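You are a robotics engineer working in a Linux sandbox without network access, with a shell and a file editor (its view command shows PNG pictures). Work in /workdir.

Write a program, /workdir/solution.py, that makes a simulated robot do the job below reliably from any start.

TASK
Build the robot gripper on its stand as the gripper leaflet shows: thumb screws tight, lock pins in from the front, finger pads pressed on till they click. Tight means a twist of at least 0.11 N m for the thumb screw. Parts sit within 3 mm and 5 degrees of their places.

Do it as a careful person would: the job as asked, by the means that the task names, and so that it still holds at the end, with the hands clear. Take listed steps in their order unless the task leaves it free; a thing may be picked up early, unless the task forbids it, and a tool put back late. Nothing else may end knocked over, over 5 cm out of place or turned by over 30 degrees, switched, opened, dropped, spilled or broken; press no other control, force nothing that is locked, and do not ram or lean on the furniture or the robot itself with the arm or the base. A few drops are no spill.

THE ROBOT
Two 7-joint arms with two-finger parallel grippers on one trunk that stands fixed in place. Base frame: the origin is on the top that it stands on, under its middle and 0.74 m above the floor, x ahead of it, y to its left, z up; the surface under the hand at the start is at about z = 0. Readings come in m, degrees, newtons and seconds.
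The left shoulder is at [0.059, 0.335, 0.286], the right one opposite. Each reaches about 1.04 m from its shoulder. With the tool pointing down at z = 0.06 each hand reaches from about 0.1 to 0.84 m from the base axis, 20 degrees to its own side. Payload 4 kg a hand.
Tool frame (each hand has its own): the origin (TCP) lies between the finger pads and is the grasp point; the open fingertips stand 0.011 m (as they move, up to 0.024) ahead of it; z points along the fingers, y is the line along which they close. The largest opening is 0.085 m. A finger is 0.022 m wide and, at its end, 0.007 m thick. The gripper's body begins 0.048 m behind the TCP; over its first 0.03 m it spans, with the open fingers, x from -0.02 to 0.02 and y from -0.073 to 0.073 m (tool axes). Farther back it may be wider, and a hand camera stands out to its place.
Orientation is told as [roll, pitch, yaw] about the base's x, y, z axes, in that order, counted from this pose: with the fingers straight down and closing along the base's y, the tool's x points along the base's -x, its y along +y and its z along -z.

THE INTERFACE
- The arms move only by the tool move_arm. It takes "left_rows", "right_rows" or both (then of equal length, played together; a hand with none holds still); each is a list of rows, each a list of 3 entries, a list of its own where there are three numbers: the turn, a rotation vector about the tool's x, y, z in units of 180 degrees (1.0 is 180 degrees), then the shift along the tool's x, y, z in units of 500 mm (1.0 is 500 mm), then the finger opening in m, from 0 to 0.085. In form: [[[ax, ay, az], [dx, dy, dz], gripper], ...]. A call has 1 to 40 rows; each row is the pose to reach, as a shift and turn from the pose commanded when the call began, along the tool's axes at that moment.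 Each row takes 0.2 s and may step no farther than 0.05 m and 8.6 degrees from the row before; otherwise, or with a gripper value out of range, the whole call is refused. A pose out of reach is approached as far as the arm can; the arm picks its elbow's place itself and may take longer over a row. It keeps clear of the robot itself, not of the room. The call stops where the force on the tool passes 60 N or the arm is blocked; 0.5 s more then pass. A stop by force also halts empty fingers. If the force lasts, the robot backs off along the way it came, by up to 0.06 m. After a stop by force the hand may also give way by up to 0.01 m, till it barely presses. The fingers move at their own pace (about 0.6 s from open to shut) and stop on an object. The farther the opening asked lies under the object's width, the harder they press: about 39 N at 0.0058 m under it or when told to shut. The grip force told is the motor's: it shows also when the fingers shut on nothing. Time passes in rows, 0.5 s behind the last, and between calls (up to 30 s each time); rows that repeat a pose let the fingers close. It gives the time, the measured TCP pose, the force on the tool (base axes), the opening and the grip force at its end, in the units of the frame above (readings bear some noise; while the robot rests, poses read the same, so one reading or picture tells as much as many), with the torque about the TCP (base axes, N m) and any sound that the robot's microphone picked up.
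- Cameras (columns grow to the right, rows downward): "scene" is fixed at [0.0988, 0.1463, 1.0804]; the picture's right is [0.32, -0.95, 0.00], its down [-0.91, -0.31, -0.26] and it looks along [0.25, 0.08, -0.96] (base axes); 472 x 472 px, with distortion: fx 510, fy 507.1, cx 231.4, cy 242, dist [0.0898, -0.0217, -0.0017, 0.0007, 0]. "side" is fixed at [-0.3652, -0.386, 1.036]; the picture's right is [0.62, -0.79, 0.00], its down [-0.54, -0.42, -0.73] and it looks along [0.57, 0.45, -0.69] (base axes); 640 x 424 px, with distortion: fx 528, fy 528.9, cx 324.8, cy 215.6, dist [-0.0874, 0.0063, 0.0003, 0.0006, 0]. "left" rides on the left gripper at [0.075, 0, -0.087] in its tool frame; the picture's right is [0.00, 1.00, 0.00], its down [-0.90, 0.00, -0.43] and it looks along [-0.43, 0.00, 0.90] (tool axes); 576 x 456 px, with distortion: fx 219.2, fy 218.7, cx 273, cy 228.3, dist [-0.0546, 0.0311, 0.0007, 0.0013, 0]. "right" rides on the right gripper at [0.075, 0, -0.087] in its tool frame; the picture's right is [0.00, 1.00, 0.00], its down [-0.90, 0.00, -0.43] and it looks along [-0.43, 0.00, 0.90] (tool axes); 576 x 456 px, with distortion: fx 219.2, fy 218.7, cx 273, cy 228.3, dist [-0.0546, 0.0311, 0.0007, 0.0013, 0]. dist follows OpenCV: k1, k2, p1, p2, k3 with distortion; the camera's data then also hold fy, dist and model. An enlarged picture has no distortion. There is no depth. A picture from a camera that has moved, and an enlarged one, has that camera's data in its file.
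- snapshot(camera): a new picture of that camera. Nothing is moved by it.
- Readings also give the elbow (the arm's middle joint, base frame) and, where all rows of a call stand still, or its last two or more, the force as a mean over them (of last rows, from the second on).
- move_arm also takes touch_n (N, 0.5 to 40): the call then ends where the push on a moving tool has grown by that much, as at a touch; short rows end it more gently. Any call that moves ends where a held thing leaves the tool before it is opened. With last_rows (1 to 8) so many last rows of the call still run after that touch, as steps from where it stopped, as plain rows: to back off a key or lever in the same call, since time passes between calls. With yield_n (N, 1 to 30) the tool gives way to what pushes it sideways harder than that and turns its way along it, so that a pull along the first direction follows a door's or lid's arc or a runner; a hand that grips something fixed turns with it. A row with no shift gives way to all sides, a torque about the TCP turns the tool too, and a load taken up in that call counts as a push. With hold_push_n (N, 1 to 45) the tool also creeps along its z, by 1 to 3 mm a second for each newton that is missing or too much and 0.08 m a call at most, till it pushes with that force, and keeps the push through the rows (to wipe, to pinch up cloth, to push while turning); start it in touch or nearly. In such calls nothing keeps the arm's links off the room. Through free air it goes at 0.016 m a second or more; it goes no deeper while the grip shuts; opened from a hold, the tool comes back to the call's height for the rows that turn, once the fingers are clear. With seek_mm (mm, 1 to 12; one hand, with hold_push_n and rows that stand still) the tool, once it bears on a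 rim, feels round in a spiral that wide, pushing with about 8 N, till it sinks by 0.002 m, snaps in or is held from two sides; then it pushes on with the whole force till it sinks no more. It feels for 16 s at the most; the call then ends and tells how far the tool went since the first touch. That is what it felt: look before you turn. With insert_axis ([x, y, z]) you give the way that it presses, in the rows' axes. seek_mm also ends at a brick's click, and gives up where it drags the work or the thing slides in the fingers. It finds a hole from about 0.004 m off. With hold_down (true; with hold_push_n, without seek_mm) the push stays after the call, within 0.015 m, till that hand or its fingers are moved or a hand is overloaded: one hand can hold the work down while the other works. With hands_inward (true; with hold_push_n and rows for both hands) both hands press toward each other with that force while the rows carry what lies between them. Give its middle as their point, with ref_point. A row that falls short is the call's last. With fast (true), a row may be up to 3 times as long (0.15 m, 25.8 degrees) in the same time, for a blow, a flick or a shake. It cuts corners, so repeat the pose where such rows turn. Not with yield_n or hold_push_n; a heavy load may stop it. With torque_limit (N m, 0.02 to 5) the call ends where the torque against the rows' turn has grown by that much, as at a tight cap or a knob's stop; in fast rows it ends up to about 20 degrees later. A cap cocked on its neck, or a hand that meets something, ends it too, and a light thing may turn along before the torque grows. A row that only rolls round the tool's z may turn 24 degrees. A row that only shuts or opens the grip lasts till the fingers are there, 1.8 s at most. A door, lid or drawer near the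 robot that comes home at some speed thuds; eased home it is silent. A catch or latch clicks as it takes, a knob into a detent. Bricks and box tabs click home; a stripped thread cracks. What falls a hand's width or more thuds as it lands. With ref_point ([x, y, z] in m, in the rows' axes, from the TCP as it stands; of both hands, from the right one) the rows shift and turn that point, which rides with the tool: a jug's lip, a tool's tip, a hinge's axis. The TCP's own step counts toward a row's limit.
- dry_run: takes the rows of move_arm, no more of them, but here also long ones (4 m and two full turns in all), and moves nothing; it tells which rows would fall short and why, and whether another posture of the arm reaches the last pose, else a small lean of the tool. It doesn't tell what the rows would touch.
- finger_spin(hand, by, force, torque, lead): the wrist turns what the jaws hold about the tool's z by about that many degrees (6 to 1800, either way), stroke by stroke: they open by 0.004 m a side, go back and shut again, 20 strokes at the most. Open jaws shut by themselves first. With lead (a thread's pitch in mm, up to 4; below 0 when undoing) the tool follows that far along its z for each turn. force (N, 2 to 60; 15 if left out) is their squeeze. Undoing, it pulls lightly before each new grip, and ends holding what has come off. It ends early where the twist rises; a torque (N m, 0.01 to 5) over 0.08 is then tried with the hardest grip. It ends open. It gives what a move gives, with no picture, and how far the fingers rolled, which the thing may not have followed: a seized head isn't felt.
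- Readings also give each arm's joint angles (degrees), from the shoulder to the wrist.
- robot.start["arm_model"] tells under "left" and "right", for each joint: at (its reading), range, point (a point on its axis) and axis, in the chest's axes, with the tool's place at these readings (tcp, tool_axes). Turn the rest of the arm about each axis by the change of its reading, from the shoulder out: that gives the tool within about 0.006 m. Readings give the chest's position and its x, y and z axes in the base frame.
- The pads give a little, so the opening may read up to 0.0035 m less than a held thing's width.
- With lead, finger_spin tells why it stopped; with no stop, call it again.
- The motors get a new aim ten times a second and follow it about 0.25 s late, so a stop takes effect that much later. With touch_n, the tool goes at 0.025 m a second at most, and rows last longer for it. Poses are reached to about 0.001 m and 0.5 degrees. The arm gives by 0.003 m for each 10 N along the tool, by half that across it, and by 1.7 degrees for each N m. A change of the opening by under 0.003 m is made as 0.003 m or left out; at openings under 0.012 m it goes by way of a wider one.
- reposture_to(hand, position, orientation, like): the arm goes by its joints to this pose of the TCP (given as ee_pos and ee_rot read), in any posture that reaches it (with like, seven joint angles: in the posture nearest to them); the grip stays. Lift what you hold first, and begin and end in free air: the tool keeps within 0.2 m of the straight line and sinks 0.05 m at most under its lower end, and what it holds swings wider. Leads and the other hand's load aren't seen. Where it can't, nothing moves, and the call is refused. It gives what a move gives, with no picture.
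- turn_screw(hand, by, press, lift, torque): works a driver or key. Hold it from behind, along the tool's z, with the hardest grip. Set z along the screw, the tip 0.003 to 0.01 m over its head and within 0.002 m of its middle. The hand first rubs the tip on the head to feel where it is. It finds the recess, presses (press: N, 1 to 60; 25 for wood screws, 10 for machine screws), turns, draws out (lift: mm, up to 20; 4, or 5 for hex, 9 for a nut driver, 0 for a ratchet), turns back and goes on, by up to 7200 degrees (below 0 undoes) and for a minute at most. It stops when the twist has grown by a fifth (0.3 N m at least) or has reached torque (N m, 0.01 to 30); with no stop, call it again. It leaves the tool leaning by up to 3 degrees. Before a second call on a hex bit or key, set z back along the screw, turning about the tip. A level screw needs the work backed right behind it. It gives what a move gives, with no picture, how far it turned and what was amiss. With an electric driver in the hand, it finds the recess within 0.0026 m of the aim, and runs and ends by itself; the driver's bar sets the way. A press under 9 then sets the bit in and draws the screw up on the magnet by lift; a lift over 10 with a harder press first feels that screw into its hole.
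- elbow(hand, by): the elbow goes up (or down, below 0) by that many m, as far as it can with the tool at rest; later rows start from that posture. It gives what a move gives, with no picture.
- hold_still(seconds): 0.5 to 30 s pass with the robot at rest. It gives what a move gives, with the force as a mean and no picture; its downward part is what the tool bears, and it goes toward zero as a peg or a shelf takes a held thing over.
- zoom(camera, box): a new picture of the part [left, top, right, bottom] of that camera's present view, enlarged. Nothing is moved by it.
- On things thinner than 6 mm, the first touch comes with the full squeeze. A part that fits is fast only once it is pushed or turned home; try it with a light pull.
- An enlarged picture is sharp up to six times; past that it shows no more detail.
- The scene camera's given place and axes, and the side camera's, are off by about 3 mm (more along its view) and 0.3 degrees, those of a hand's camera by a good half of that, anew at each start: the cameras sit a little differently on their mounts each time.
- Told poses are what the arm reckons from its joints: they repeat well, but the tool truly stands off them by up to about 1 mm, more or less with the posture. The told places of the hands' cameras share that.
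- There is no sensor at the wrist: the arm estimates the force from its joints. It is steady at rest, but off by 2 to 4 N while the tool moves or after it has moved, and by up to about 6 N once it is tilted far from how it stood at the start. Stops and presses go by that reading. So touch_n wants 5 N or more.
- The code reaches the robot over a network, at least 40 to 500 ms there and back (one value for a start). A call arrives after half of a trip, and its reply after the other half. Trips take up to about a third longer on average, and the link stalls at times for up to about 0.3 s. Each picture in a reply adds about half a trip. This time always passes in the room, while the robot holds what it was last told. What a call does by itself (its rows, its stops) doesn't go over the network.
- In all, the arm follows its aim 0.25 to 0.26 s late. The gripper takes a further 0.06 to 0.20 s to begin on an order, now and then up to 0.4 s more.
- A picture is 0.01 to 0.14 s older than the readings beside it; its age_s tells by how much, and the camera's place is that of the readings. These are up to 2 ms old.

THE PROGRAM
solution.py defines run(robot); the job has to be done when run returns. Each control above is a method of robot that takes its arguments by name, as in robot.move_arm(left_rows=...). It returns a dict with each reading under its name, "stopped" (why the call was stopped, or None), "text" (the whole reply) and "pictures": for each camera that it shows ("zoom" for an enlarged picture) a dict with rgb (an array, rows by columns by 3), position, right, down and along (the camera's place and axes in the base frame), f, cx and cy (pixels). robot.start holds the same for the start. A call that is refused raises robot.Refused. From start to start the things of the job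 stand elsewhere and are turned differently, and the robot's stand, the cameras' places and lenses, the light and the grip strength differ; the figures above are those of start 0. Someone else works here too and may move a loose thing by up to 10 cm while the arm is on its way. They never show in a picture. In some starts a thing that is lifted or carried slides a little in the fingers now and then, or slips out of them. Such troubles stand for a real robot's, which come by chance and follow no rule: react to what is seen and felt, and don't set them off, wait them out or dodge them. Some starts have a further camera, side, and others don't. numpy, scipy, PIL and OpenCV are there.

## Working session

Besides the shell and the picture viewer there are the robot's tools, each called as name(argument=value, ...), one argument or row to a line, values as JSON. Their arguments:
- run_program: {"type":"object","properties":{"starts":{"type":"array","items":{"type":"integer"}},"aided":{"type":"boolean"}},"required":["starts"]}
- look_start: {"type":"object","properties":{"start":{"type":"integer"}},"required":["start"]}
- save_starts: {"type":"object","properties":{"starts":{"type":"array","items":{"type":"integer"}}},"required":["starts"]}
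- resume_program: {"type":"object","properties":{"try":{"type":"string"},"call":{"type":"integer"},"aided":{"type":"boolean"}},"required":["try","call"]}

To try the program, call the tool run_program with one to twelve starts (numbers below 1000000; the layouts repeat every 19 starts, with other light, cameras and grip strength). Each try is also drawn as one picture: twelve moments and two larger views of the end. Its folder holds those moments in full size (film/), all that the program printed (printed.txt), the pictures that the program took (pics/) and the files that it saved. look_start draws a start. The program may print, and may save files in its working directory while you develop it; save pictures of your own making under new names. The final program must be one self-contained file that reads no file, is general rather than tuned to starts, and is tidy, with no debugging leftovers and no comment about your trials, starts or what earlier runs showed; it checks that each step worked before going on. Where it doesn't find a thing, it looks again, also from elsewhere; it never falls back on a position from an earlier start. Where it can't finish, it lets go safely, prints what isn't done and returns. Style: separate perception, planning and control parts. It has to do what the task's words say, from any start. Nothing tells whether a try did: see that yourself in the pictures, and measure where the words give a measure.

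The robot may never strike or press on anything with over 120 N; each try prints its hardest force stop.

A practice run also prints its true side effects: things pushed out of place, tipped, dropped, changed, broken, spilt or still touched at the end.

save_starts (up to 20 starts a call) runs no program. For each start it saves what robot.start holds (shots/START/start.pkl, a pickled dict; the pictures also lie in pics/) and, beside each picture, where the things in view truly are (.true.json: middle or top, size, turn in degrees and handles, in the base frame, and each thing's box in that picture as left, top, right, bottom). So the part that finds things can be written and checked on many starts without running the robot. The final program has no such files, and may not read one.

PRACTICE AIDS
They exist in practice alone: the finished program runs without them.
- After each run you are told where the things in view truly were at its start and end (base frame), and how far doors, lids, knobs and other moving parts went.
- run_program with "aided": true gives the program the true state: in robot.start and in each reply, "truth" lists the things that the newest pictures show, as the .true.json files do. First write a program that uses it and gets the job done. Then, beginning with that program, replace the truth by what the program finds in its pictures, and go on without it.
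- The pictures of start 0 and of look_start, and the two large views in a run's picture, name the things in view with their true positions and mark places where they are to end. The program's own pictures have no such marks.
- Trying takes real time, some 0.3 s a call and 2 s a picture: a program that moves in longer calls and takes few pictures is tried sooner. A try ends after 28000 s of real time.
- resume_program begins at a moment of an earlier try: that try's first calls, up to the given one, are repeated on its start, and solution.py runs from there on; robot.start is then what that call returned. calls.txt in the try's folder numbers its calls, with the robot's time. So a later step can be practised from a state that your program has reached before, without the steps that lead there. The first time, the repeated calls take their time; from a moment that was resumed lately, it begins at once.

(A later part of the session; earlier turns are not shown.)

```bash
cd /workdir; cat dev/m20_view.py dev/m21_search.py
```

```text
from m12_kinds import *
# ---8<---
# ============================================================================
# Perception
# ============================================================================


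def saturate(contrast):
    """An edge's contrast, in units of the picture's grain, as a strength from 0 to 1."""
    cube = contrast * contrast * contrast
    return cube / (cube + 3.0 ** 3)


class View:
    """An undistorted picture with the pose of its camera (x right, y down, z along)."""

    def __init__(self, picture, camera, blockers=()):
        self.camera, self.eye, self.blockers = camera, camera[:3, 3], list(blockers)
        self.f, self.centre = picture["f"], np.array([picture["cx"], picture["cy"]], float)
        self.size = np.array(picture["rgb"].shape[1::-1])
        tone = cv2.GaussianBlur(np.sqrt(picture["rgb"].astype(np.float32) + 12) * 3200, (0, 0), 0.8)
        fine = tone - cv2.GaussianBlur(tone, (0, 0), 1.5)
        self.tone, self.grain = tone.astype(np.uint16), max(50.0, 1.5 * float(np.median(np.abs(fine[::3, ::3]))))
        self.paints = self._paints(cv2.GaussianBlur(picture["rgb"], (0, 0), 0.8))

    @staticmethod
    def _paints(rgb):
        """For each pixel, one bit for each paint that it may show."""
        hue, pure, bright = cv2.split(cv2.cvtColor(rgb.astype(np.float32) / 255, cv2.COLOR_RGB2HSV))
        usual = np.percentile(bright[::4, ::4], 70)
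        vivid = (pure > 0.42) & (bright > 0.22 * usual)
        may_be = {"steel": ~vivid, "white": (pure < 0.3) & (bright > 0.6 * usual),
                  "dark": ~vivid & (bright < 0.62 * usual),
                  "red": vivid & ((hue > 335) | (hue < 11)), "orange": vivid & (hue > 9) & (hue < 35),
                  "yellow": vivid & (hue > 36) & (hue < 66),
                  "brass": (pure > 0.3) & (bright > 0.22 * usual) & (hue > 28) & (hue < 66),
                  "green": (pure > 0.3) & (bright > 0.22 * usual) & (hue > 105) & (hue < 172)}
        return sum(may_be[paint].astype(np.uint8) << n for n, paint in enumerate(PAINTS))

    def project(self, points):
        """Pixels and depths of points."""
        p = (points - self.eye) @ self.camera[:3, :3]
        depth = np.maximum(p[..., 2], 1e-3)
        return self.centre + self.f * p[..., :2] / depth[..., None], depth

    def on_level(self, pixels, z=0.0):
        """The points at a height that pixels show."""
        p = (np.asarray(pixels, float) - self.centre) / self.f
        rays = np.concatenate([p, np.ones_like(p[..., :1])], -1) @ self.camera[:3, :3].T
        return self.eye + rays * ((z - self.eye[2]) / np.minimum(rays[..., 2:], -0.2))

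    def shows(self, points, border=4):
        pixels, depth = self.project(points)
        return (depth > 0.02) & (pixels > border).all(-1) & (pixels < self.size - 1 - border).all(-1)

    def open_to(self, points, others=()):
        """Which points are in the picture and hidden by none of the (shape, pose) pairs."""
        seen = self.shows(points)
        for shape, T in [*self.blockers, *others]:
            back = inverse(T)
            seen[seen] = ~shape.hides(place(back, points[seen]), place(back, self.eye))
        return seen

    def painted(self, points, paints):
        """Which points show the paints (numbers in PAINTS) that they should."""
        pixels = np.clip(self.project(points)[0].round(), 0, self.size - 1).astype(int)
        return (self.paints[pixels[:, 1], pixels[:, 0]] >> paints.astype(np.uint8)) & 1

    def _contrasts(self, pixels, normals, span):
        """The contrast of crisp edges that lie along the given ones, at each pixel's step across them."""
        offsets = np.arange(-span - 6, span + 7)[:, None]
        lines = [cv2.remap(self.tone, ((pixels + side * normals[:, ::-1] * [1, -1])[:, None]
                                       + offsets * normals[:, None]).astype(np.float32),
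                           None, cv2.INTER_LINEAR, borderMode=cv2.BORDER_REPLICATE).astype(np.float32)
                 for side in (-2, 0, 2)]
        profile = (lines[0] + lines[1] + lines[2]) / 3
        slope = (profile[:, 2:] - profile[:, :-2]) / 2
        crisp = slope[:, 4:-4] - 0.3 * (slope[:, :-8] + slope[:, 8:])
        askew = (lines[2] - lines[0])[:, 5:-5] * 0.4
        across, crisp, askew = (np.einsum("nkc,nkc->nk", g, g) for g in (slope[:, 4:-4], crisp, askew))
        return np.sqrt(np.maximum(np.minimum(across, crisp) - askew, 0)) / self.grain

    def matches(self, points, along, reach):
        """For edge points: the picture's edges beside them, as offsets in m and contrasts.

        Also gives, for each point, the way in space along which those offsets count.
        """
        pixels, depth = self.project(points)
        normals = unit(self.project(points + MM * along)[0] - pixels)[:, ::-1] * [-1, 1]
        span = int(np.clip(np.ceil(reach * self.f / np.median(depth)), 3, 60))
        contrasts = self._contrasts(pixels, normals, span)
        before, here, after = contrasts[:, :-2], contrasts[:, 1:-1], contrasts[:, 2:]
        peak = (here > before) & (here >= after)
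        fine = np.where(peak, (before - after) / np.minimum(2 * (before - 2 * here + after), -1e-6), 0)
        offsets = (np.arange(-span, span + 1) + fine) * (depth / self.f)[:, None]
        lean = np.sum(normals * (pixels - self.centre), 1) / self.f
        return offsets, np.where(peak, here, 0), np.c_[normals, -lean] @ self.camera[:3, :3].T


class Sighting:
    """A shape's pose as pictures give it, and how well they bear it out (0 to 1)."""

    def __init__(self, T, edges=0.0, paint=0.0, seen=0.0):
        self.pose, self.edges, self.paint, self.seen = T, edges, paint, seen
        self.score = edges * min(1.0, 0.15 + paint) * min(1.0, 0.3 + seen)


def fit(shape, T, views, spread, frame=None, others=(), reach=2 * MM):
    """Moves a shape from a guessed pose till its edges lie on those of the pictures.

    spread tells how far the guess may be off: in mm along and in degrees about the axes of
    frame (by default the base's, at the shape's middle). The search begins as wide as reach.
    """
    frame = pose(place(T, shape.middle)) if frame is None else frame
    pivot, axes, guess = frame[:3, 3], frame[:3, :3], T
    distances = np.array([np.linalg.norm(place(T, shape.middle) - view.eye) for view in views])
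    sway = np.maximum(0.08 * MM, 0.003 * (distances - 0.13)) * (len(views) > 1) + 1e-6
    stiffness = np.r_[np.array(spread[:3]) * MM, np.radians(spread[3:]), np.repeat(sway, 3)] ** -2.0
    change, chosen = np.zeros(len(stiffness)), [None] * len(views)
    pixel = np.maximum(0.25 * MM, distances / [view.f for view in views])
    for step, width in enumerate(np.r_[reach, np.geomspace(reach, 0.25 * MM, 9), 0.25 * MM]):
        normal, pull, agreed, total, whole = np.diag(stiffness), -stiffness * change, 0.0, 1e-9, 1e-9
        for n, view in enumerate(views):
            eye, own = place(inverse(T), view.eye), slice(6 + 3 * n, 9 + 3 * n)
            if step % 3 == 0:
                facing = shape.edges_facing(eye)
                chosen[n] = facing[view.open_to(place(T, shape.edges[facing, :3]), others)], len(facing)
            if len(chosen[n][0]) < 6:
                continue
            points, along, weight = shape.outline(eye, chosen[n][0])
            points, sigma = place(T, points), max(width, pixel[n])
            offsets, contrast, way = view.matches(points + change[own], along @ T[:3, :3].T, 2.6 * sigma)
            strength = saturate(contrast)
            vote = strength * np.sqrt(contrast) * np.exp(-0.5 * (offsets / sigma) ** 2)
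            votes = vote.sum(1) + 1e-9
            trust = 0.5 * weight * votes / (votes + 0.7) / (0.3 * MM + sigma) ** 2
            J = np.zeros((len(points), len(change)))
            J[:, :3], J[:, 3:6], J[:, own] = way @ axes, np.cross(points - pivot - axes @ change[:3], way) @ axes, way
            normal += J.T @ (J * trust[:, None])
            pull += J.T @ (trust * (vote * offsets).sum(1) / votes)
            agreed += weight @ (strength * np.exp(-0.5 * (offsets / (1.3 * sigma)) ** 2)).max(1)
            total += weight.sum()
            whole = max(whole, len(points) / chosen[n][1])
        change += np.linalg.solve(normal, pull) * (1.3 if width > 0.4 * MM else 1.0)
        spin = Rotation.from_rotvec(axes @ change[3:6]).as_matrix()
        T = pose(pivot + axes @ change[:3] + spin @ (guess[:3, 3] - pivot), spin @ guess[:3, :3])
    return Sighting(T, agreed / total, paint_agreement(shape, T, views, others), whole)


def paint_agreement(shape, T, views, others=()):
    """The share of the shape's visible surface that shows its paint."""
    found = [np.zeros(1)]
    for view in views:
        marks = shape.marks(unit(place(inverse(T), view.eye) - shape.middle)[None])[0, shape.EDGE_MARKS:]
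        points = place(T, marks[:, :3])
        seen = view.open_to(points, others)
        found.append(view.painted(points[seen], marks[seen, 6]))
    return float(np.concatenate(found).mean())


def fit_from_many(shape, guesses, views, spread, frame=None, others=(), reach=2 * MM, enough=0.6):
    """The best fit from several guesses, tried in order till one is good enough."""
    best = Sighting(guesses[0])
    for guess in guesses:
        found = fit(shape, guess, views, spread, frame, others, reach)
        best = found if found.score > best.score else best
        if best.score > enough:
            break
    return best


def camera_mount(picture, told, opening):
    """Where a hand's camera truly sits on its tool, from a picture of the open pads (None: not seen)."""
    guesses = [pose(np.array(offset) * MM) for offset in
               sorted(itertools.product((-3, 0, 3), (-3, 0, 3), (0,)), key=np.linalg.norm)]
    found = fit_from_many(Shape(pad_solids(opening), 1.0), guesses, [View(picture, told)],
                          (2, 2, 2, 0.1, 0.1, 0.2), told, reach=2.5 * MM, enough=0.55)
    return inverse(found.pose) @ told if found.score > 0.35 else None
from m20_view import *
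# ---8<---
class Overhead:
    """What pictures from one eye show, redrawn as if it looked straight down at the bench.

    Its maps tell, cell by cell, how strong an edge of each slant is, and which paints may be there.
    """

    SLANTS, TILE, UNKNOWN = 8, 16, 55

    def __init__(self, views, cell):
        self.views, self.eye, self.cell = views, views[0].eye, cell
        spans = [np.clip(view.on_level(block((0, view.size[0]), (0, view.size[1]), 0)[:, :2])[:, :2],
                         self.eye[:2] - 0.6, self.eye[:2] + 0.6) for view in views]
        self.low = np.vstack(spans).min(0) - 2 * self.TILE * cell
        self.size = np.ceil((np.vstack(spans).max(0) - self.low) / cell).astype(int) + 2 * self.TILE
        self.maps = np.zeros((self.SLANTS + len(PAINTS), *self.size), np.uint8)
        self.known = np.zeros(self.size, bool)
        for view, span in zip(views, spans):
            first, last = ((np.array([span.min(0), span.max(0)]) - self.low) / cell).astype(int)
            self._draw(view, first, last - first + 1)
        edges = self.maps[:self.SLANTS].astype(np.float32)
        wide = np.array([cv2.dilate(e, np.ones((3, 3))) for e in edges])
        self.maps[:self.SLANTS] = 40 + np.maximum(edges, 0.6 * wide) - 0.35 * np.roll(wide, self.SLANTS // 2, 0)
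        self.known &= ~self._covered(views[0].blockers)

    def _draw(self, view, first, cells):
        pixel = np.linalg.norm(view.on_level(view.size / 2) - self.eye) / view.f
        fine = max(1, round(self.cell / pixel))
        start = np.r_[self.low + (first - 0.5 + 0.5 / fine) * self.cell, 0] - self.eye
        lens = np.array([[view.f, 0, view.centre[0]], [0, view.f, view.centre[1]], [0, 0, 1]])
        H = lens @ view.camera[:3, :3].T @ np.c_[Y * self.cell / fine, X * self.cell / fine, start]

        def level(image, how, border=cv2.BORDER_CONSTANT):
            return cv2.warpPerspective(image, H, tuple(int(n) for n in cells[::-1] * fine),
                                       flags=how | cv2.WARP_INVERSE_MAP, borderMode=border)

        def pooled(image):
            return cv2.dilate(image, np.ones((fine, fine)), anchor=(0, 0))[::fine, ::fine]

        inside = level(np.ones(view.size[::-1], np.uint8), cv2.INTER_NEAREST)
        tone = level(view.tone, cv2.INTER_LINEAR, cv2.BORDER_REPLICATE).astype(np.float32) / view.grain
        slopes = [cv2.Sobel(tone, -1, dx, 1 - dx, scale=1 / 8) for dx in (0, 1)]
        crisp = [g - 0.6 * cv2.blur(g, (9, 9)) for g in slopes]
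        xx, yy, xy, cx, cy = (np.einsum("ijc,ijc->ij", a, b) for a, b in
                              (slopes[:1] * 2, slopes[1:] * 2, slopes, crisp[:1] * 2, crisp[1:] * 2))
        slant = np.arctan2(2 * xy, xx - yy)
        rows, columns = np.indices(slant.shape, np.float32)
        across = np.sin(slant / 2), np.cos(slant / 2)
        crest = np.all([xx + yy >= cv2.remap(xx + yy, columns + s * across[0], rows + s * across[1],
                                             cv2.INTER_LINEAR) for s in (-1, 1)], 0)
        strength = 100 * saturate(np.sqrt(np.minimum(xx + yy, cx + cy))) * crest * inside
        paints = level(view.paints, cv2.INTER_NEAREST)
        part = np.s_[first[0]:first[0] + cells[0], first[1]:first[1] + cells[1]]
        for n, layer in enumerate(self.maps):
            new = (strength * np.maximum(np.cos(slant - np.float32(2 * np.pi * n / self.SLANTS)), 0) ** 2
                   if n < self.SLANTS else ((paints >> (n - self.SLANTS)) & 1) * np.uint8(100))
            layer[part] = np.maximum(layer[part], pooled(new))
        self.known[part] |= pooled(inside) > 0

    def cells(self, points):
        """Where on the maps points appear."""
        drop = np.maximum(self.eye[2] - points[..., 2:], 0.01)
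        return (self.eye[:2] - self.low + (points[..., :2] - self.eye[:2]) * self.eye[2] / drop) / self.cell

    def _covered(self, things):
        mask = np.zeros(self.size, np.uint8)
        for shape, T in things:
            for solid in shape.solids:
                corners = np.clip(self.cells(place(T, solid.corners)), -5000, 5000)
                cv2.fillConvexPoly(mask, cv2.convexHull(corners[:, ::-1].round().astype(np.int32)), 1)
        return cv2.dilate(mask, np.ones((3, 3))) > 0

    def without(self, things):
        """A copy in which the given (shape, pose) pairs, and all that isn't seen, say nothing."""
        other = copy.copy(self)
        other.known = self.known & ~self._covered(things)
        other.maps = np.where(other.known, self.maps, np.uint8(self.UNKNOWN))
        return other

    def sees(self, point):
        i, j = np.clip(self.cells(point).round(), 0, self.size - 1).astype(int)
        return self.known[i, j]

    def _marks(self, shape, poses):
        """For each pose, the map and the cell that each of the shape's marks falls on."""
        R, t = poses[:, :3, :3], poses[:, None, :3, 3]
        marks = shape.marks(unit((self.eye - t) @ R - shape.middle)[:, 0])
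        points = marks[..., :3] @ R.swapaxes(1, 2) + t
        along, ray = marks[..., 3:6] @ R.swapaxes(1, 2), points - self.eye
        tangent = along[..., :2] - ray[..., :2] * along[..., 2:] / ray[..., 2:]
        slant = np.round(np.arctan2(tangent[..., 0], -tangent[..., 1]) / np.pi * self.SLANTS) % self.SLANTS
        return np.where(marks[..., 6] < 0, slant, self.SLANTS + marks[..., 6]).astype(int), self.cells(points)

    @staticmethod
    def _score(values):
        edges = values[:, :Shape.EDGE_MARKS].sum(1, np.uint16) / np.float32(100 * Shape.EDGE_MARKS) - 0.4
        paint = values[:, Shape.EDGE_MARKS:].sum(1, np.uint16) / np.float32(100 * Shape.PAINT_MARKS)
        return edges * np.minimum(paint + 0.1, 1)

    def rate(self, shape, poses):
        """How well the shape matches at each pose."""
        layers, cells = self._marks(shape, poses)
        cells = np.clip(cells.round(), 0, self.size - 1).astype(int)
        return self._score(self.maps[layers, cells[..., 0], cells[..., 1]])

    def _promising(self, shape, area):
        """The middles of the tiles that have edges and the shape's paint about them."""
        paints = np.bincount(shape.skin[:, 6].astype(int), minlength=len(PAINTS)) * ([0.2] + [1] * (len(PAINTS) - 1))
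        painted = (self.maps[self.SLANTS + np.argmax(paints)] == 100).astype(np.uint8)
        busy = (self.maps[:self.SLANTS].max(0) > 110) & (cv2.dilate(painted, np.ones((3, 3))) > 0)
        span = int(self.TILE + 1.2 * shape.radius / self.cell)
        count = cv2.boxFilter(busy.astype(np.float32), -1, (span, span), normalize=False)
        tiles = np.argwhere(count[self.TILE // 2::self.TILE, self.TILE // 2::self.TILE]
                            > 1.5 * shape.radius / self.cell) * self.TILE + self.TILE // 2
        return [(tile, spot) for tile, spot in zip(tiles, self.low + tiles * self.cell)
                if np.all(np.abs(spot - area[0]) < area[1] + self.TILE * self.cell)]

    def scan(self, shape, stances, area):
        """Slides the shape, in each of the given poses about the origin, over an area (middle, half size).

        Gives (score, pose) for the best match in each tile.
        """
        windows = np.lib.stride_tricks.sliding_window_view(self.maps, (self.TILE, self.TILE), (1, 2))
        middle = np.mean([place(T, shape.middle) for T in stances], 0)
        shrink, found = 1 - middle[2] / self.eye[2], []
        for tile, spot in self._promising(shape, (self.eye[:2] + (area[0] - self.eye[:2]) / shrink, area[1] / shrink)):
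            poses = stances.copy()
            poses[:, :2, 3] += self.eye[:2] + (spot - self.eye[:2]) * shrink - middle[:2]
            layers, cells = self._marks(shape, poses)
            cells = np.clip(cells.round() - self.TILE // 2, 0, self.size - self.TILE).astype(int)
            scores = self._score(windows[layers, cells[..., 0], cells[..., 1]])
            n, i, j = np.unravel_index(np.argmax(scores), scores.shape)
            slide = (np.array([i, j]) - self.TILE // 2) * self.cell * shrink
            found.append((float(scores[n, i, j]), shifted(poses[n], np.r_[slide, 0])))
        return found


def shake(shape, T, overheads, rise, tilt):
    """Improves a match of the first overhead by the others: its height, then its whole pose."""
    middle, random = place(T, shape.middle), np.random.default_rng(0)
    ray = (overheads[0].eye - middle) / (overheads[0].eye - middle)[2]

    def rated(changes):
        poses = np.tile(np.eye(4), (len(changes), 1, 1))
        spins = Rotation.from_rotvec(changes[:, 3:]).as_matrix()
        poses[:, :3, :3] = spins @ T[:3, :3]
        poses[:, :3, 3] = middle + spins @ (T[:3, 3] - middle) + changes[:, :3] @ np.array([X, Y, ray])
        return np.mean([o.rate(shape, poses) for o in overheads], 0) - 0.5 * np.abs(changes[:, 2]), poses

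    changes = np.outer(np.arange(*rise, 2) * MM, np.eye(6)[2])
    best = changes[np.argmax(rated(changes)[0])]
    cell = overheads[0].cell
    spread = np.diag(np.r_[cell, cell, 2 * cell, np.radians([tilt, tilt]), 1.5 * cell / shape.radius] ** 2)
    for _ in range(6):
        changes = np.vstack([best, random.multivariate_normal(best, spread, 160)])
        scores, poses = rated(changes)
        elite = changes[np.argsort(-scores)[:16]]
        spread = 0.3 * spread + 0.7 * (elite - best).T @ (elite - best) / len(elite)
        best = elite.mean(0)
    scores, poses = rated(best[None])
    return scores[0], poses[0]


def views_of(shape, T, overheads, most=4):
    """The pictures that show most of a shape."""
    corners = place(T, shape.skin[::8, :3])
    shares = [(view.shows(corners).mean(), view) for o in overheads for view in o.views]
    return [view for share, view in sorted(shares, key=lambda pair: -pair[0])[:most] if share > 0.2]


def overlap(shape, T, other_shape, other):
    """The share of a shape's surface that lies within another's bodies."""
    return other_shape.filled(place(inverse(other) @ T, shape.skin[:, :3]), 0.5 * MM).mean()


def search(shape, stances, overheads, area, count, others=(), rise=(0, 1), tilt=0.01, good=0.5):
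    """Looks for up to count things of a shape; stances are groups of poses about the origin.

    rise (mm) and tilt (degrees) tell how much higher and how much more tilted they may be.
    """
    overheads = [o.without(others) for o in overheads]
    leads = sorted(((score, n, o, T) for o in overheads for n, group in enumerate(stances)
                    for score, T in o.scan(shape, group, area)), key=lambda lead: -lead[0])
    shaken, tried = [], []
    for score, n, first, T in leads:
        middle = place(T, shape.middle)
        if len(shaken) >= 3 * count + 2 * len(stances) + 3 or score < 0.22:
            break
        if sum(m == n and np.linalg.norm(middle - spot) < 0.5 * shape.radius for m, spot in tried) < 2:
            tried.append((n, middle))
            seeing = [first] + [o for o in overheads if o is not first and o.sees(middle)][:3]
            shaken.append(shake(shape, T, seeing, rise, tilt))
    found = []
    for score, T in sorted(shaken, key=lambda pair: -pair[0]):
        views = views_of(shape, T, overheads, 4 if shape.radius < 0.1 else 6)
        if views and (score > 0.85 * max(s for s, _ in shaken) or sum(s.score > good for s in distinct(shape, found)) < count):
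            found.append(fit(shape, T, views, (4, 4, 1 + rise[1] / 8, tilt, tilt, 6), None, others, overheads[0].cell))
    return distinct(shape, found)[:count]


def distinct(shape, sightings):
    """The best sightings that don't claim the same place."""
    kept = []
    for s in sorted(sightings, key=lambda s: -s.score):
        if all(overlap(shape, s.pose, shape, k.pose) < 0.12 and
               np.linalg.norm(place(s.pose, shape.middle) - place(k.pose, shape.middle)) > 0.3 * shape.radius
               for k in kept):
            kept.append(s)
    return kept


def stances_of(kind, ups, cell):
    """For each up direction, the kind's poses at all the yaws that a search has to try."""
    groups = []
    for up in ups:
        turns = kind.turns if abs(up[2]) > 0.999 else 1
        steps = max(1, round(max(36, 2.6 * kind.shape.radius / cell) / turns)) if turns < 24 else 1
        base = kind.lying(up, at=(0, 0, 0.004))
        groups.append(np.array([pose(rotation=turn(Z, 360 * n / steps / turns)) @ base for n in range(steps)]))
    return groups


def fixture_stances(z, yaws):
    """Poses of an upright thing whose front faces the robot, give or take some yaws."""
    return [np.array([pose((0, 0, z), turn(Z, yaw - 90)) for yaw in yaws])]
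```

```bash
cd /workdir; cat dev/m30_kin.py dev/xl.py dev/meas.py; cat solution.py
```

```text
from m00_base import *
# ---8<---
def spin_matrices(axis, radians):
    """Rotations about one axis by many angles."""
    K = np.cross(np.eye(3), axis)
    s, c = np.sin(radians)[..., None, None], np.cos(radians)[..., None, None]
    return np.eye(3) + s * K + (1 - c) * (K @ K)


class Kinematics:
    """One arm's joints: where its links are, and which postures reach a pose."""

    SWIVELS = np.array([0, 15, -15, 30, -30, 45, -45, 60, -60])

    def __init__(self, model, chest):
        self.limits = np.array(model["range"], float)
        self.points = place(chest, model["point"])
        self.axes = np.array(model["axis"]) @ chest[:3, :3].T
        self.tool = chest @ pose(model["tcp"], np.array(model["tool_axes"]).T)
        joints, axes, tools = self.forward(-np.array([model["at"]], float))
        self.points, self.axes, self.tool = joints[0], axes[0], tools[0]
        self.signs = np.sign([a[2 - k % 2] for k, a in enumerate(self.axes)])
        self.shoulder = self.points[1]
        self.upper = self.points[3, 2] - self.points[1, 2]
        self.fore = self.points[5, 2] - self.points[3, 2]
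        self.wrist = self.tool[2, 3] - self.points[5, 2]

    def forward(self, q):
        """Joint places, joint axes and tool poses for rows of joint angles."""
        q = np.radians(np.atleast_2d(q))
        R, t = np.tile(np.eye(3), (len(q), 1, 1)), np.zeros((len(q), 3))
        joints, axes = [], []
        for point, axis, value in zip(self.points, self.axes, q.T):
            joints.append(R @ point + t)
            axes.append(R @ axis)
            R = R @ spin_matrices(unit(axis), value)
            t = joints[-1] - R @ point
        tools = np.tile(np.eye(4), (len(q), 1, 1))
        tools[:, :3, :3], tools[:, :3, 3] = R @ self.tool[:3, :3], R @ self.tool[:3, 3] + t
        return np.stack(joints, 1), np.stack(axes, 1), tools

    def _elbow_up(self, T):
        """Closed-form postures (poses x swivels x 7) of the arm without its small offsets."""
        reach = T[:, :3, 3] - self.wrist * T[:, :3, 2] - self.shoulder
        length = np.linalg.norm(reach, axis=1)
        along = reach / length[:, None]
        up = unit(Z - along * along[:, 2:])
        side = np.cross(along, up)
        lift = np.clip((self.upper ** 2 + length ** 2 - self.fore ** 2) / (2 * self.upper * length), -1, 1)
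        swivel = np.radians(self.SWIVELS)[None, :, None]
        out = np.cos(swivel) * up[:, None] + np.sin(swivel) * side[:, None]
        upper = lift[:, None, None] * along[:, None] + np.sqrt(1 - lift ** 2)[:, None, None] * out
        fore = unit(reach[:, None] - self.upper * upper)
        back = np.where(np.sum(upper[..., :2] * along[:, None, :2], -1) < 0, -1, 1)
        a1 = np.arctan2(back * upper[..., 1], back * upper[..., 0])
        a2 = back * np.arccos(np.clip(upper[..., 2], -1, 1))
        R = spin_matrices(Z, a1) @ spin_matrices(Y, a2)
        v = np.einsum("nsji,nsj->nsi", R, fore)
        a3, a4 = np.arctan2(v[..., 1], v[..., 0]), np.arccos(np.clip(v[..., 2], -1, 1))
        R = R @ spin_matrices(Z, a3) @ spin_matrices(Y, a4)
        M = R.swapaxes(-1, -2) @ (T[:, :3, :3] @ self.tool[:3, :3].T)[:, None]
        a5, a6 = np.arctan2(M[..., 1, 2], M[..., 0, 2]), np.arccos(np.clip(M[..., 2, 2], -1, 1))
        a7 = np.arctan2(M[..., 2, 1], -M[..., 2, 0])
        return np.degrees(np.stack([a1, a2, a3, a4, a5, a6, a7], -1)) * self.signs

    def track(self, q, T, steps=3):
        """The postures nearest to q that reach the poses T, as the arm itself would take them.

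        Also tells which of them do reach their pose.
        """
        q = np.array(q, float)
        for step in range(steps + 1):
            joints, axes, tools = self.forward(q)
            spin = T[:, :3, :3] @ tools[:, :3, :3].swapaxes(1, 2)
            error = np.hstack([T[:, :3, 3] - tools[:, :3, 3], Rotation.from_matrix(spin).as_rotvec()])
            if step == steps:
                return q, (np.abs(error[:, :3]).max(1) < MM) & (np.abs(error[:, 3:]).max(1) < 0.005)
            J = np.concatenate([np.cross(axes, tools[:, None, :3, 3] - joints), axes], 2)
            gain = np.linalg.solve(J.swapaxes(1, 2) @ J + 1e-5 * np.eye(6), error[..., None])
            q += np.degrees(np.clip((J @ gain)[..., 0], -0.5, 0.5))

    def margin(self, q):
        """How many degrees a posture keeps from the joints' ends and from a straight elbow or wrist."""
        room = np.minimum(q - self.limits[:, 0], self.limits[:, 1] - q)
        room[..., 3] = 4 * np.minimum(self.limits[3, 1] - q[..., 3], (q[..., 3] - 14) / 2)
        room[..., 5] = np.minimum(room[..., 5], np.abs(q[..., 5]) * 1.5 - 8)
        return room.min(-1)

    def postures(self, T):
        """For each pose a posture per swivel of the elbow, and whether it reaches the pose."""
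        T = np.asarray(T)
        q = self._elbow_up(T)
        shape = q.shape
        q, reached = self.track(q.reshape(-1, 7), np.repeat(T, shape[1], 0))
        return wrap(q).reshape(shape), reached.reshape(shape[:2])
import numpy as np, time, pickle
from scipy.spatial.transform import Rotation as Rot
np.set_printoptions(precision=4,suppress=True,linewidth=200)
R0=np.diag([-1.,1,-1])
def rpy(r): return Rot.from_euler('xyz',r,degrees=True).as_matrix()@R0
def Rz(a): return Rot.from_euler('z',a,degrees=True).as_matrix()
class X_:
    def __init__(s,robot):
        s.r=robot; s.last=robot.start; s.cmd={}; s.g={}; s.log=[]; s.mount={}; s.pics=[]
        for h in('left','right'):
            s.cmd[h]=s.pose(h); s.g[h]=0.085 if s.last[h+'_width']>0.08 else 0.0
        s.intr=dict(f=219.2,fy=218.7,cx=273,cy=228.3,dist=[-0.0546,0.0311,0.0007,0.0013,0])
    def pose(s,h): return np.array(s.last[h+'_ee_pos']),rpy(s.last[h+'_ee_rot'])
    def path(s,h,poses,g=None,settle=0,**k):
        if g is not None: s.g[h]=g
        seq=[]; pa,Ra=s.cmd[h]
        for p,R in poses:
            p=np.array(p,float); w=Rot.from_matrix(Ra.T@R).as_rotvec()
            n=int(max(1,np.ceil(np.linalg.norm(p-pa)/0.045),np.ceil(np.degrees(np.linalg.norm(w))/8.3)))
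            seq+=[(pa+(p-pa)*i/n,Ra@Rot.from_rotvec(w*i/n).as_matrix()) for i in range(1,n+1)]
            pa,Ra=p,R
        seq+=[seq[-1]]*settle
        while seq:
            p0,Rc=s.cmd[h]; rows=[]
            for p,R in seq[:40]:
                w=Rot.from_matrix(Rc.T@R).as_rotvec()
                if np.linalg.norm(w)>3.0: break
                rows.append([list(w/np.pi),list(Rc.T@(p-p0)/0.5),s.g[h]])
            s.last=s.r.move_arm(**{h+'_rows':rows},**k)
            s.cmd[h]=seq[len(rows)-1]; seq=seq[len(rows):]
            e=(s.pose(h)[0]-s.cmd[h][0])*1000
            print('mv',h,s.last['time'],s.pose(h)[0],s.last[h+'_ee_rot'],'err',np.round(e,1),'q',s.last[h+'_joint angles'],'F',s.last[h+'_force'],'w',s.last[h+'_width'],s.last['stopped'])
            s.log.append((h,{k:v for k,v in s.last.items() if k not in('pictures',)}))
            if s.last['stopped'] or np.linalg.norm(e)>5:
                print(s.last['text']); s.cmd[h]=s.pose(h); break
        return s.last
    def go(s,h,p,R,**k): return s.path(h,[(p,R)],**k)
    def camR(s): return np.array([[0,1,0],[-0.9025,0,-0.4305],[-0.4305,0,0.9025]]).T
    def zoom(s,h,P,rad,tag=''):
        import cv2
        p,R=s.pose(h); C=p+R@np.array([0.075,0,-0.0875]); Rc=R@s.camR()
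        x=Rc.T@(np.array(P)-C); u=273+219.2*x[0]/x[2]; v=228.3+219*x[1]/x[2]
        hw=max(48,219*rad/x[2]*1.26); hh=hw*456/576
        hw=min(hw,287);hh=min(hh,227)
        u=np.clip(u,hw,576-hw); v=np.clip(v,hh,456-hh)
        r=s.r.zoom(camera=h,box=[int(u-hw),int(v-hh),int(u+hw),int(v+hh)])
        s.pics.append(dict(tag=tag,hand=h,pose=(p,R),width=s.last[h+'_width'],pic=r['pictures']['zoom'],truth=r.get('truth')))
    def snap(s,h,tag=''):
        r=s.r.snapshot(camera=h)
        s.pics.append(dict(tag=tag,hand=h,pose=s.pose(h) if h in('left','right') else None,width=s.last.get(h+'_width'),pic=r['pictures'][h],truth=r.get('truth')))
    def view(s,h,P,yaw,tilt,d,**k):
        "camera looks at P; tilt>0 leans the camera further off the vertical"
        R=Rz(yaw)@Rot.from_euler('y',-tilt,degrees=True).as_matrix()@R0
        C=np.array(P)-d*(R@np.array([-0.15,0,0.989]))
        return C-R@np.array([0.075,0,-0.0875]),R
    def save(s,name='x.pkl'): pickle.dump(dict(log=s.log,pics=s.pics),open(name,'wb'))
from m30_kin import *
import pickle as _p
def kin(start):
    d=start if 'arm_model' in start else _p.load(open('/workdir/shots/9/start.pkl','rb'))
    chest=pose(d['chest position'],np.array(d['chest axes']).T)
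    return {h:Kinematics(d['arm_model'][h],chest) for h in HANDS}
def best(K,h,T):
    q,ok=K[h].postures([T]); m=np.where(ok[0],np.minimum(K[h].margin(q[0]),20),-99)-np.abs(K[h].SWIVELS)*0.1
    i=np.argmax(m); return q[0,i],m[i]
def jump(x,h,p,R,lift=0.06):
    if not hasattr(x,'K'): x.K=kin(x.r.start)
    T=pose(p,R); q,m=best(x.K,h,shifted(T,[0,0,lift])); q2,m2=best(x.K,h,T)
    if min(m,m2)<-2: print('infeasible',h,p,m,m2); return False
    p0,Ra=x.cmd[h]
    if p0[2]<0.17: x.go(h,[p0[0],p0[1],0.17],Ra)
    p1=np.array(p)+[0,0,lift]
    try: x.last=x.r.reposture_to(hand=h,position=[float(v) for v in p1],orientation=[float(v) for v in Rot.from_matrix(R@R0).as_euler('xyz',degrees=True)],like=[float(v) for v in q])
    except x.r.Refused as e: print('refused',e); return False
    x.cmd[h]=(p1,R); print('jump',h,x.last['time'],np.round(q),x.last[h+'_joint angles'],x.last['stopped'])
    if lift: x.go(h,p,R,settle=2)
    return True
def viewpose(P,yaw,tilt,d,off=22):
    R=Rz(yaw)@Rot.from_euler('y',-tilt,degrees=True).as_matrix()@R0
    C=np.array(P)-d*(R@np.array([-np.sin(np.radians(off)),0,np.cos(np.radians(off))]))
    return C-R@np.array([0.075,0,-0.0875]),R
"""dimension fitting from saved pictures"""
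import sys,pickle; sys.path.insert(0,'/workdir/dev')
from old_view import *
np.set_printoptions(precision=2,suppress=True,linewidth=200)
def campose(p): 
    R=np.array([p['right'],p['down'],p['along']]).T; u,_,v=np.linalg.svd(R); return pose(p['position'],u@v)
MOUNT=pose([.07547,.00067,-.0875],Rotation.from_euler('xyz',[-25.5,0,90],degrees=True).as_matrix()@turn(Z,0.07))
def load(f,idx,corr=np.eye(4)):
    P=pickle.load(open(f,'rb'))['pics']; out=[]
    for i in idx:
        v=View(P[i]['pic'],pose(*P[i]['pose'])@MOUNT@corr); v.rec=P[i]; out.append(v)
    return out
def draw(v,items,scale=1.0,crop=None):
    im=cv2.resize(v.rgb[...,::-1],None,fx=scale,fy=scale,interpolation=cv2.INTER_CUBIC).copy()
    for k,(sh,T) in enumerate(items):
        _,p,a,w=sh.outline(place(inverse(T),v.eye)); P=place(T,p); ok=v.open_to(P,[o for o in items if o[1] is not T])
        px=(v.project(P[ok])[0]+0.5)*scale-0.5
        for q,ww in zip(px,w[ok]): cv2.circle(im,(int(q[0]*16),int(q[1]*16)),14,[(255,0,255),(255,255,0),(0,0,255)][k%3],-1,cv2.LINE_AA,4)
    return im
def mont(ims,out,cols):
    h=max(i.shape[0] for i in ims);w=max(i.shape[1] for i in ims)
    M=np.zeros((h*((len(ims)+cols-1)//cols),w*cols,3),np.uint8)
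    for k,i in enumerate(ims): M[k//cols*h:k//cols*h+i.shape[0],k%cols*w:k%cols*w+i.shape[1]]=i
    cv2.imwrite(out,M)
def twist(T,x,c):
    R=Rotation.from_rotvec(x[3:6]).as_matrix(); return pose(c+R@(T[:3,3]-c)+x[:3],R@T[:3,:3])
def fitdims(make,P,free,T,views,sig=(3,3,2,2,1.5,1,1,.7,.5,.4,.3,.25,.2,.2,.2),pv=0.5,mount=None,tilt=0.3,psig=1.0,others=(),verbose=True):
    """make(P)->Shape; pv per-view translation prior in mm; mount: (t mm, r deg) prior to fit shared camera correction"""
    P=dict(P); P0=dict(P); n=len(free); nv=len(views); base=[v.camera.copy() for v in views]
    N=6+n+6+3*nv; acc=np.zeros(N); C=np.eye(4)
    for it,s in enumerate(sig):
        s*=MM; sh=make(P); ds=[]
        use=s<=1.6*MM
        for k in free if use else []:
            for e in (0.002,-0.002,0.0005):
                Q=dict(P); Q[k]+=e; d=make(Q)
                if len(d.edges)==len(sh.edges): break
            ds.append((d,e))
        c=place(T,sh.middle); H=np.zeros((N,N)); g=np.zeros(N); sc=[];rs=[]
        for iv,v in enumerate(views):
            eye=place(inverse(T),v.eye); ch,p,a,w=sh.outline(eye); W=place(T,p); ok=v.open_to(W,others)
            ch,p,a,w,W=ch[ok],p[ok],a[ok],w[ok],W[ok]
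            off,st,way,raw=v.matches(W,a@T[:3,:3].T,3*s)
            k=st*np.sqrt(raw)*np.exp(-0.5*(off/s)**2); tot=k.sum(1); r=(k*off).sum(1)/(tot+1e-9); conf=tot/(tot+0.7)
            J=np.zeros((len(W),N)); J[:,:3]=way; J[:,3:6]=np.cross(W-c,way)
            for i,(d,e) in enumerate(ds):
                if len(d.edges)!=len(sh.edges): continue
                pd=d.outline(eye,ch)[1]; dd=(pd-p)/e
                bad=np.linalg.norm(dd,axis=1)>12*MM
                if bad.any():
                    from scipy.spatial import cKDTree
                    j=cKDTree(d.edges[:,:3]+0.2*MM*(d.edges[:,6:9]+d.edges[:,9:12])).query(sh.edges[ch,:3]+0.2*MM*(sh.edges[ch,6:9]+sh.edges[ch,9:12]))[1]
                    dd=(d.outline(eye,j)[1]-p)/e; dd[np.linalg.norm(dd,axis=1)>12*MM]=0
                J[:,6+i]=np.sum((dd@T[:3,:3].T)*way,1)
            Rc=v.camera[:3,:3]; wc=way@Rc; pc=(W-v.eye)@Rc
            J[:,6+n:9+n]=-wc; J[:,9+n:12+n]=-np.cross(pc,wc); J[:,12+n+3*iv:15+n+3*iv]=-way
            ww=w*conf/(0.4*MM+s)**2*0.5
            H+=J.T@(J*ww[:,None]); g+=J.T@(ww*r); sc.append((w*(st*np.exp(-0.5*(off/s)**2)).max(1)).sum()/w.sum()); rs.append(np.sqrt((w*conf*r*r).sum()/(w*conf).sum())/MM)
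        mt,mr=mount or (1e-4,1e-5)
        pr=np.r_[[20*MM]*3,np.radians([tilt,tilt,20]),[psig]*n,[mt*MM]*3,np.radians([mr]*3),[pv*MM]*(3*nv)]
        x=np.linalg.solve(H+np.diag(pr**-2.),g-acc/pr**2); acc+=x
        T=twist(T,x,c)
        for i,k in enumerate(free): P[k]+=x[6+i]
        C=pose(acc[6+n:9+n],Rotation.from_rotvec(acc[9+n:12+n]).as_matrix())
        for iv,v in enumerate(views): v.camera=shifted(base[iv]@C,acc[12+n+3*iv:15+n+3*iv])
    sd=np.sqrt(np.diag(np.linalg.inv(H+np.diag(pr**-2.))))
    if verbose:
        print('T',T[:3,3]*1000,Rotation.from_matrix(T[:3,:3]).as_euler('xyz',degrees=True)); print('score',np.array(sc),'rms',np.array(rs))
        print('  '.join(f'{k}={P[k]:.2f}({sd[6+i]:.2f})' for i,k in enumerate(free)))
        if mount: print('mount',acc[6+n:9+n]*1000,np.degrees(acc[9+n:12+n]),sd[6+n:9+n]*1000)
        print('per view',(acc[12+n:].reshape(-1,3)*1000).round(1).tolist())
    return P,T,C
def tri(views,pix):
    A=np.zeros((3,3));b=np.zeros(3)
    for v,p in zip(views,pix):
        d=unit(v.rays(p)); M=np.eye(3)-np.outer(d,d); A+=M;b+=M@v.eye
    return np.linalg.solve(A,b)
import sys; sys.path.insert(0,'/workdir/dev')
from xl import *
def run(robot):
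    x=X_(robot)
    s=int(__import__('os').getcwd().split('start')[-1])
    if s==9:
        jump(x,'left',[0.3,0.5,0.35],rpy([0,0,90]),0)
        h='right'
        views=[('housing',[0.345,-0.135,0.04],0.09,[(0,30,0.24),(-90,30,0.24),(-45,30,0.24),(90,30,0.24),(0,0,0.22),(-90,0,0.22),(180,0,0.22),(90,0,0.22)]),
               ('rack2',[0.422,0.002,0.018],0.05,[(-32,35,0.22),(58,35,0.22),(-122,35,0.22),(148,0,0.18)]),
               ('rack',[0.211,-0.138,0.018],0.05,[(196,35,0.22),(106,35,0.22),(-74,35,0.22)]),
               ('finger',[0.349,-0.277,0.042],0.05,[(65,35,0.24),(-25,35,0.24),(-115,35,0.24),(155,25,0.24)]),
               ('camera',[0.508,-0.17,0.01],0.035,[(0,0,0.17),(5,35,0.22),(95,30,0.22),(-85,30,0.22)]),
               ('pinion',[0.163,-0.01,0.02],0.025,[(180,0,0.17),(90,0,0.17),(90,35,0.22),(180,35,0.22)]),
               ('screwsensor',[0.212,0.04,0.03],0.05,[(175,35,0.22),(85,35,0.22),(130,35,0.22)]),
               ('pin',[0.168,0.18,0.026],0.04,[(85,35,0.22),(175,35,0.22),(90,0,0.18)]),
               ('pad',[0.149,0.045,0.019],0.03,[(96,35,0.22),(186,35,0.22)]),
               ]
        for n,P,rad,vs in views:
            for yaw,tilt,d in vs:
                p,R=viewpose(P,yaw,tilt,d,22 if tilt else 5)
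                if jump(x,h,p,R): x.zoom(h,P,rad,f'{n} {yaw} {tilt}')
    else:
        # the left camera looks at the right hand
        jump(x,'right',[0.33,-0.08,0.25],rpy([0,0,-90]),0)
        P=np.array([0.33,-0.08,0.31])
        R=rpy([0,0,0]); R=Rz(-90)@Rot.from_euler('y',-70,degrees=True).as_matrix()@R0
        C=P+[0,0.33,0]; jump(x,'left',C-R@np.array([0.075,0,-0.0875]),R,0)
        for yaw in (-90,-180,-270):
            x.go('right',[0.33,-0.08,0.25],rpy([0,0,yaw+45])); x.go('right',[0.33,-0.08,0.25],rpy([0,0,yaw]))
            for w in (0.085,0.055,0.03,0.012,0.0) if yaw==-90 else (0.085,0.012):
                x.go('right',[0.33,-0.08,0.25],rpy([0,0,yaw]),g=w,settle=4)
                if w==0.085: x.zoom('left',P+[0,0,0.04],0.16,f'hand {yaw} {w}'); x.pics[-1]['other']=x.pose('right');x.pics[-1]['ow']=x.last['right_width']
                x.zoom('left',P-[0,0,0.02],0.08,f'hand {yaw} {w}'); x.pics[-1]['other']=x.pose('right');x.pics[-1]['ow']=x.last['right_width']
                if yaw==-90: x.zoom('right',[0.33,-0.08,0.26],0.06,f'own {w}')
        jump(x,'left',[0.3,0.5,0.35],rpy([0,0,90]),0)
        x.go('right',[0.33,-0.08,0.25],rpy([0,0,-225]),g=0.085)
        R=Rz(0)@Rot.from_euler('y',-35,degrees=True).as_matrix()@R0
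        jump(x,'right',[0.43,-0.075,0.25],R,0)
        x.snap('right','leaflet')
        for j in range(3):
            for i in range(4):
                P=np.array([0.644,-0.075,0.133])+Rz(5)@np.array([(1-j)*0.045-0.02,(1.5-i)*0.1,(1-j)*0.072-0.02])
                x.zoom('right',P,0.062,f'leaf {j} {i}')
        p,R=viewpose([0,0,0.1],180,35,0.4,22); jump(x,'right',p,R,0); x.snap('right','mast')
        p,R=viewpose([0,0,0.1],130,35,0.4,22); jump(x,'right',p,R,0); x.snap('right','mast')
    x.save()
```

View /workdir/start0/pics/000_scene.png

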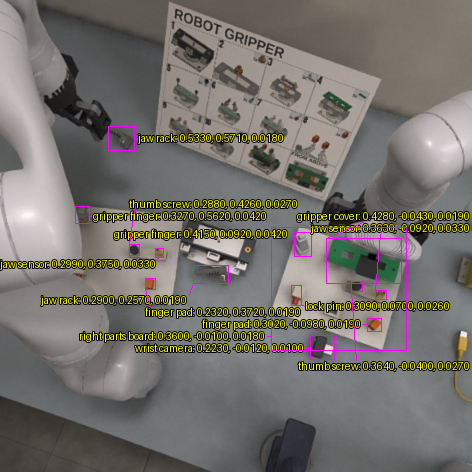

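```bash
cd /workdir; ls tmp | head -100; ls runs; cat shots/0/pics/000_scene.true.json | head -c 5000; cat show.py mont.py
```

```text
a.png
b.png
c.png
c1.py
c2.py
c3.py
f_camera.png
f_cover.png
f_finger.png
f_pad.png
f_pad2.png
f_pin.png
f_pinion.png
f_rack.png
f_rack2.png
f_screw.png
f_sensor.png
h1.py
h2.py
h3.py
h4.py
housing.pkl
k1.py
o_camera.txt
o_cover.txt
o_finger.txt
o_pad.txt
o_pad2.txt
o_pin.txt
o_pinion.txt
o_rack.txt
o_rack2.txt
o_screw.txt
o_sensor.txt
t.py
002_start0
003_start2
004_start9
005_start11
005_start2
006_start28
006_start9
{"time_s": 0.0, "things": [{"name": "jaw rack", "centre": [0.533, 0.571, 0.018], "size": [0.072, 0.03, 0.036], "yaw": 80.0, "tilt": 0, "foot_top_z": [0.0, 0.036], "box": [108, 126, 134, 150]}, {"name": "gripper finger", "centre": [0.327, 0.562, 0.042], "size": [0.033, 0.026, 0.068], "yaw": -77.0, "tilt": 0, "foot_top_z": [0.008, 0.076], "box": [75, 206, 89, 223]}, {"name": "lock pin", "centre": [0.209, 0.519, 0.026], "size": [0.013, 0.013, 0.043], "yaw": -77.0, "tilt": 91, "foot_top_z": [0.019, 0.033]}, {"name": "jaw sensor", "centre": [0.299, 0.375, 0.033], "size": [0.012, 0.01, 0.049], "yaw": -77.0, "tilt": 0, "foot_top_z": [0.008, 0.057], "box": [155, 248, 163, 257]}, {"name": "jaw rack", "centre": [0.29, 0.257, 0.019], "size": [0.072, 0.03, 0.036], "yaw": 115.0, "tilt": 22, "foot_top_z": [-0.007, 0.046], "box": [193, 265, 228, 283]}, {"name": "gripper finger", "centre": [0.415, 0.092, 0.042], "size": [0.033, 0.026, 0.068], "yaw": 45.0, "tilt": 0, "foot_top_z": [0.008, 0.076], "box": [294, 232, 311, 256]}, {"name": "lock pin", "centre": [0.309, 0.07, 0.026], "size": [0.013, 0.013, 0.043], "yaw": -91.0, "tilt": 91, "foot_top_z": [0.019, 0.033], "box": [291, 285, 301, 305]}, {"name": "jaw sensor", "centre": [0.363, -0.092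, 0.033], "size": [0.012, 0.01, 0.049], "yaw": -91.0, "tilt": 0, "foot_top_z": [0.008, 0.057], "box": [375, 290, 386, 299]}, {"name": "jaw pinion", "centre": [0.228, 0.676, 0.012], "size": [0.027, 0.027, 0.024], "yaw": -72.0, "tilt": 0, "foot_top_z": [0.0, 0.024]}, {"name": "gripper cover", "centre": [0.428, -0.043, 0.019], "size": [0.148, 0.054, 0.005], "yaw": -91.0, "tilt": 0, "foot_top_z": [0.016, 0.021], "box": [326, 238, 401, 283]}, {"name": "wrist camera", "centre": [0.223, -0.012, 0.01], "size": [0.044, 0.02, 0.038], "yaw": 179.0, "tilt": 90, "foot_top_z": [0.0, 0.02], "box": [310, 335, 334, 359]}, {"name": "finger pad", "centre": [0.232, 0.372, 0.019], "size": [0.015, 0.021, 0.022], "yaw": -77.0, "tilt": 0, "foot_top_z": [0.008, 0.03], "box": [145, 278, 155, 289]}, {"name": "thumb screw", "centre": [0.288, 0.426, 0.027], "size": [0.02, 0.02, 0.035], "yaw": 103.0, "tilt": 0, "foot_top_z": [0.009, 0.044], "box": [129, 244, 139, 255]}, {"name": "finger pad", "centre": [0.302, -0.098, 0.019], "size": [0.015, 0.021, 0.022], "yaw": 65.0, "tilt": 0, "foot_top_z": [0.008, 0.03], "box": [367, 318, 381, 331]}, {"name": "thumb screw", "centre": [0.364, -0.04, 0.027], "size": [0.02, 0.02, 0.035], "yaw": 89.0, "tilt": 0, "foot_top_z": [0.009, 0.044], "box": [351, 281, 362, 291]}, {"name": "right parts board", "centre": [0.36, -0.01, 0.018], "size": [0.24, 0.2, 0.036], "yaw": -91.0, "tilt": 0, "foot_top_z": [0.0, 0.036], "box": [271, 227, 406, 350]}]}import sys,pickle,cv2,numpy as np
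# show.py pkl out cols scale filter
P=pickle.load(open(sys.argv[1],'rb'))['pics']; cols=int(sys.argv[3]); sc=float(sys.argv[4]); ims=[]
for i,p in enumerate(P):
    if any(p['tag'].startswith(f) or f==str(i) for f in sys.argv[5:]):
        im=cv2.resize(p['pic']['rgb'][...,::-1],None,fx=sc,fy=sc,interpolation=cv2.INTER_CUBIC)
        cv2.putText(im,f"{i} {p['tag']}",(5,18),0,0.6,(255,0,255),2); ims.append(im)
h=max(i.shape[0] for i in ims);w=max(i.shape[1] for i in ims)
M=np.zeros((h*((len(ims)+cols-1)//cols),w*cols,3),np.uint8)
for k,i in enumerate(ims): M[k//cols*h:k//cols*h+i.shape[0],k%cols*w:k%cols*w+i.shape[1]]=i
cv2.imwrite(sys.argv[2],M); print(len(ims))
import sys
from PIL import Image
# usage: mont.py out cols scale files...
out=sys.argv[1]; cols=int(sys.argv[2]); sc=float(sys.argv[3]); fs=sys.argv[4:]
ims=[Image.open(f).convert('RGB') for f in fs]
ims=[i.resize((int(i.width*sc),int(i.height*sc)),Image.LANCZOS) for i in ims]
w=max(i.width for i in ims); h=max(i.height for i in ims)
rows=(len(ims)+cols-1)//cols
M=Image.new('RGB',(w*cols,h*rows))
for k,i in enumerate(ims): M.paste(i,((k%cols)*w,(k//cols)*h))
M.save(out)
```

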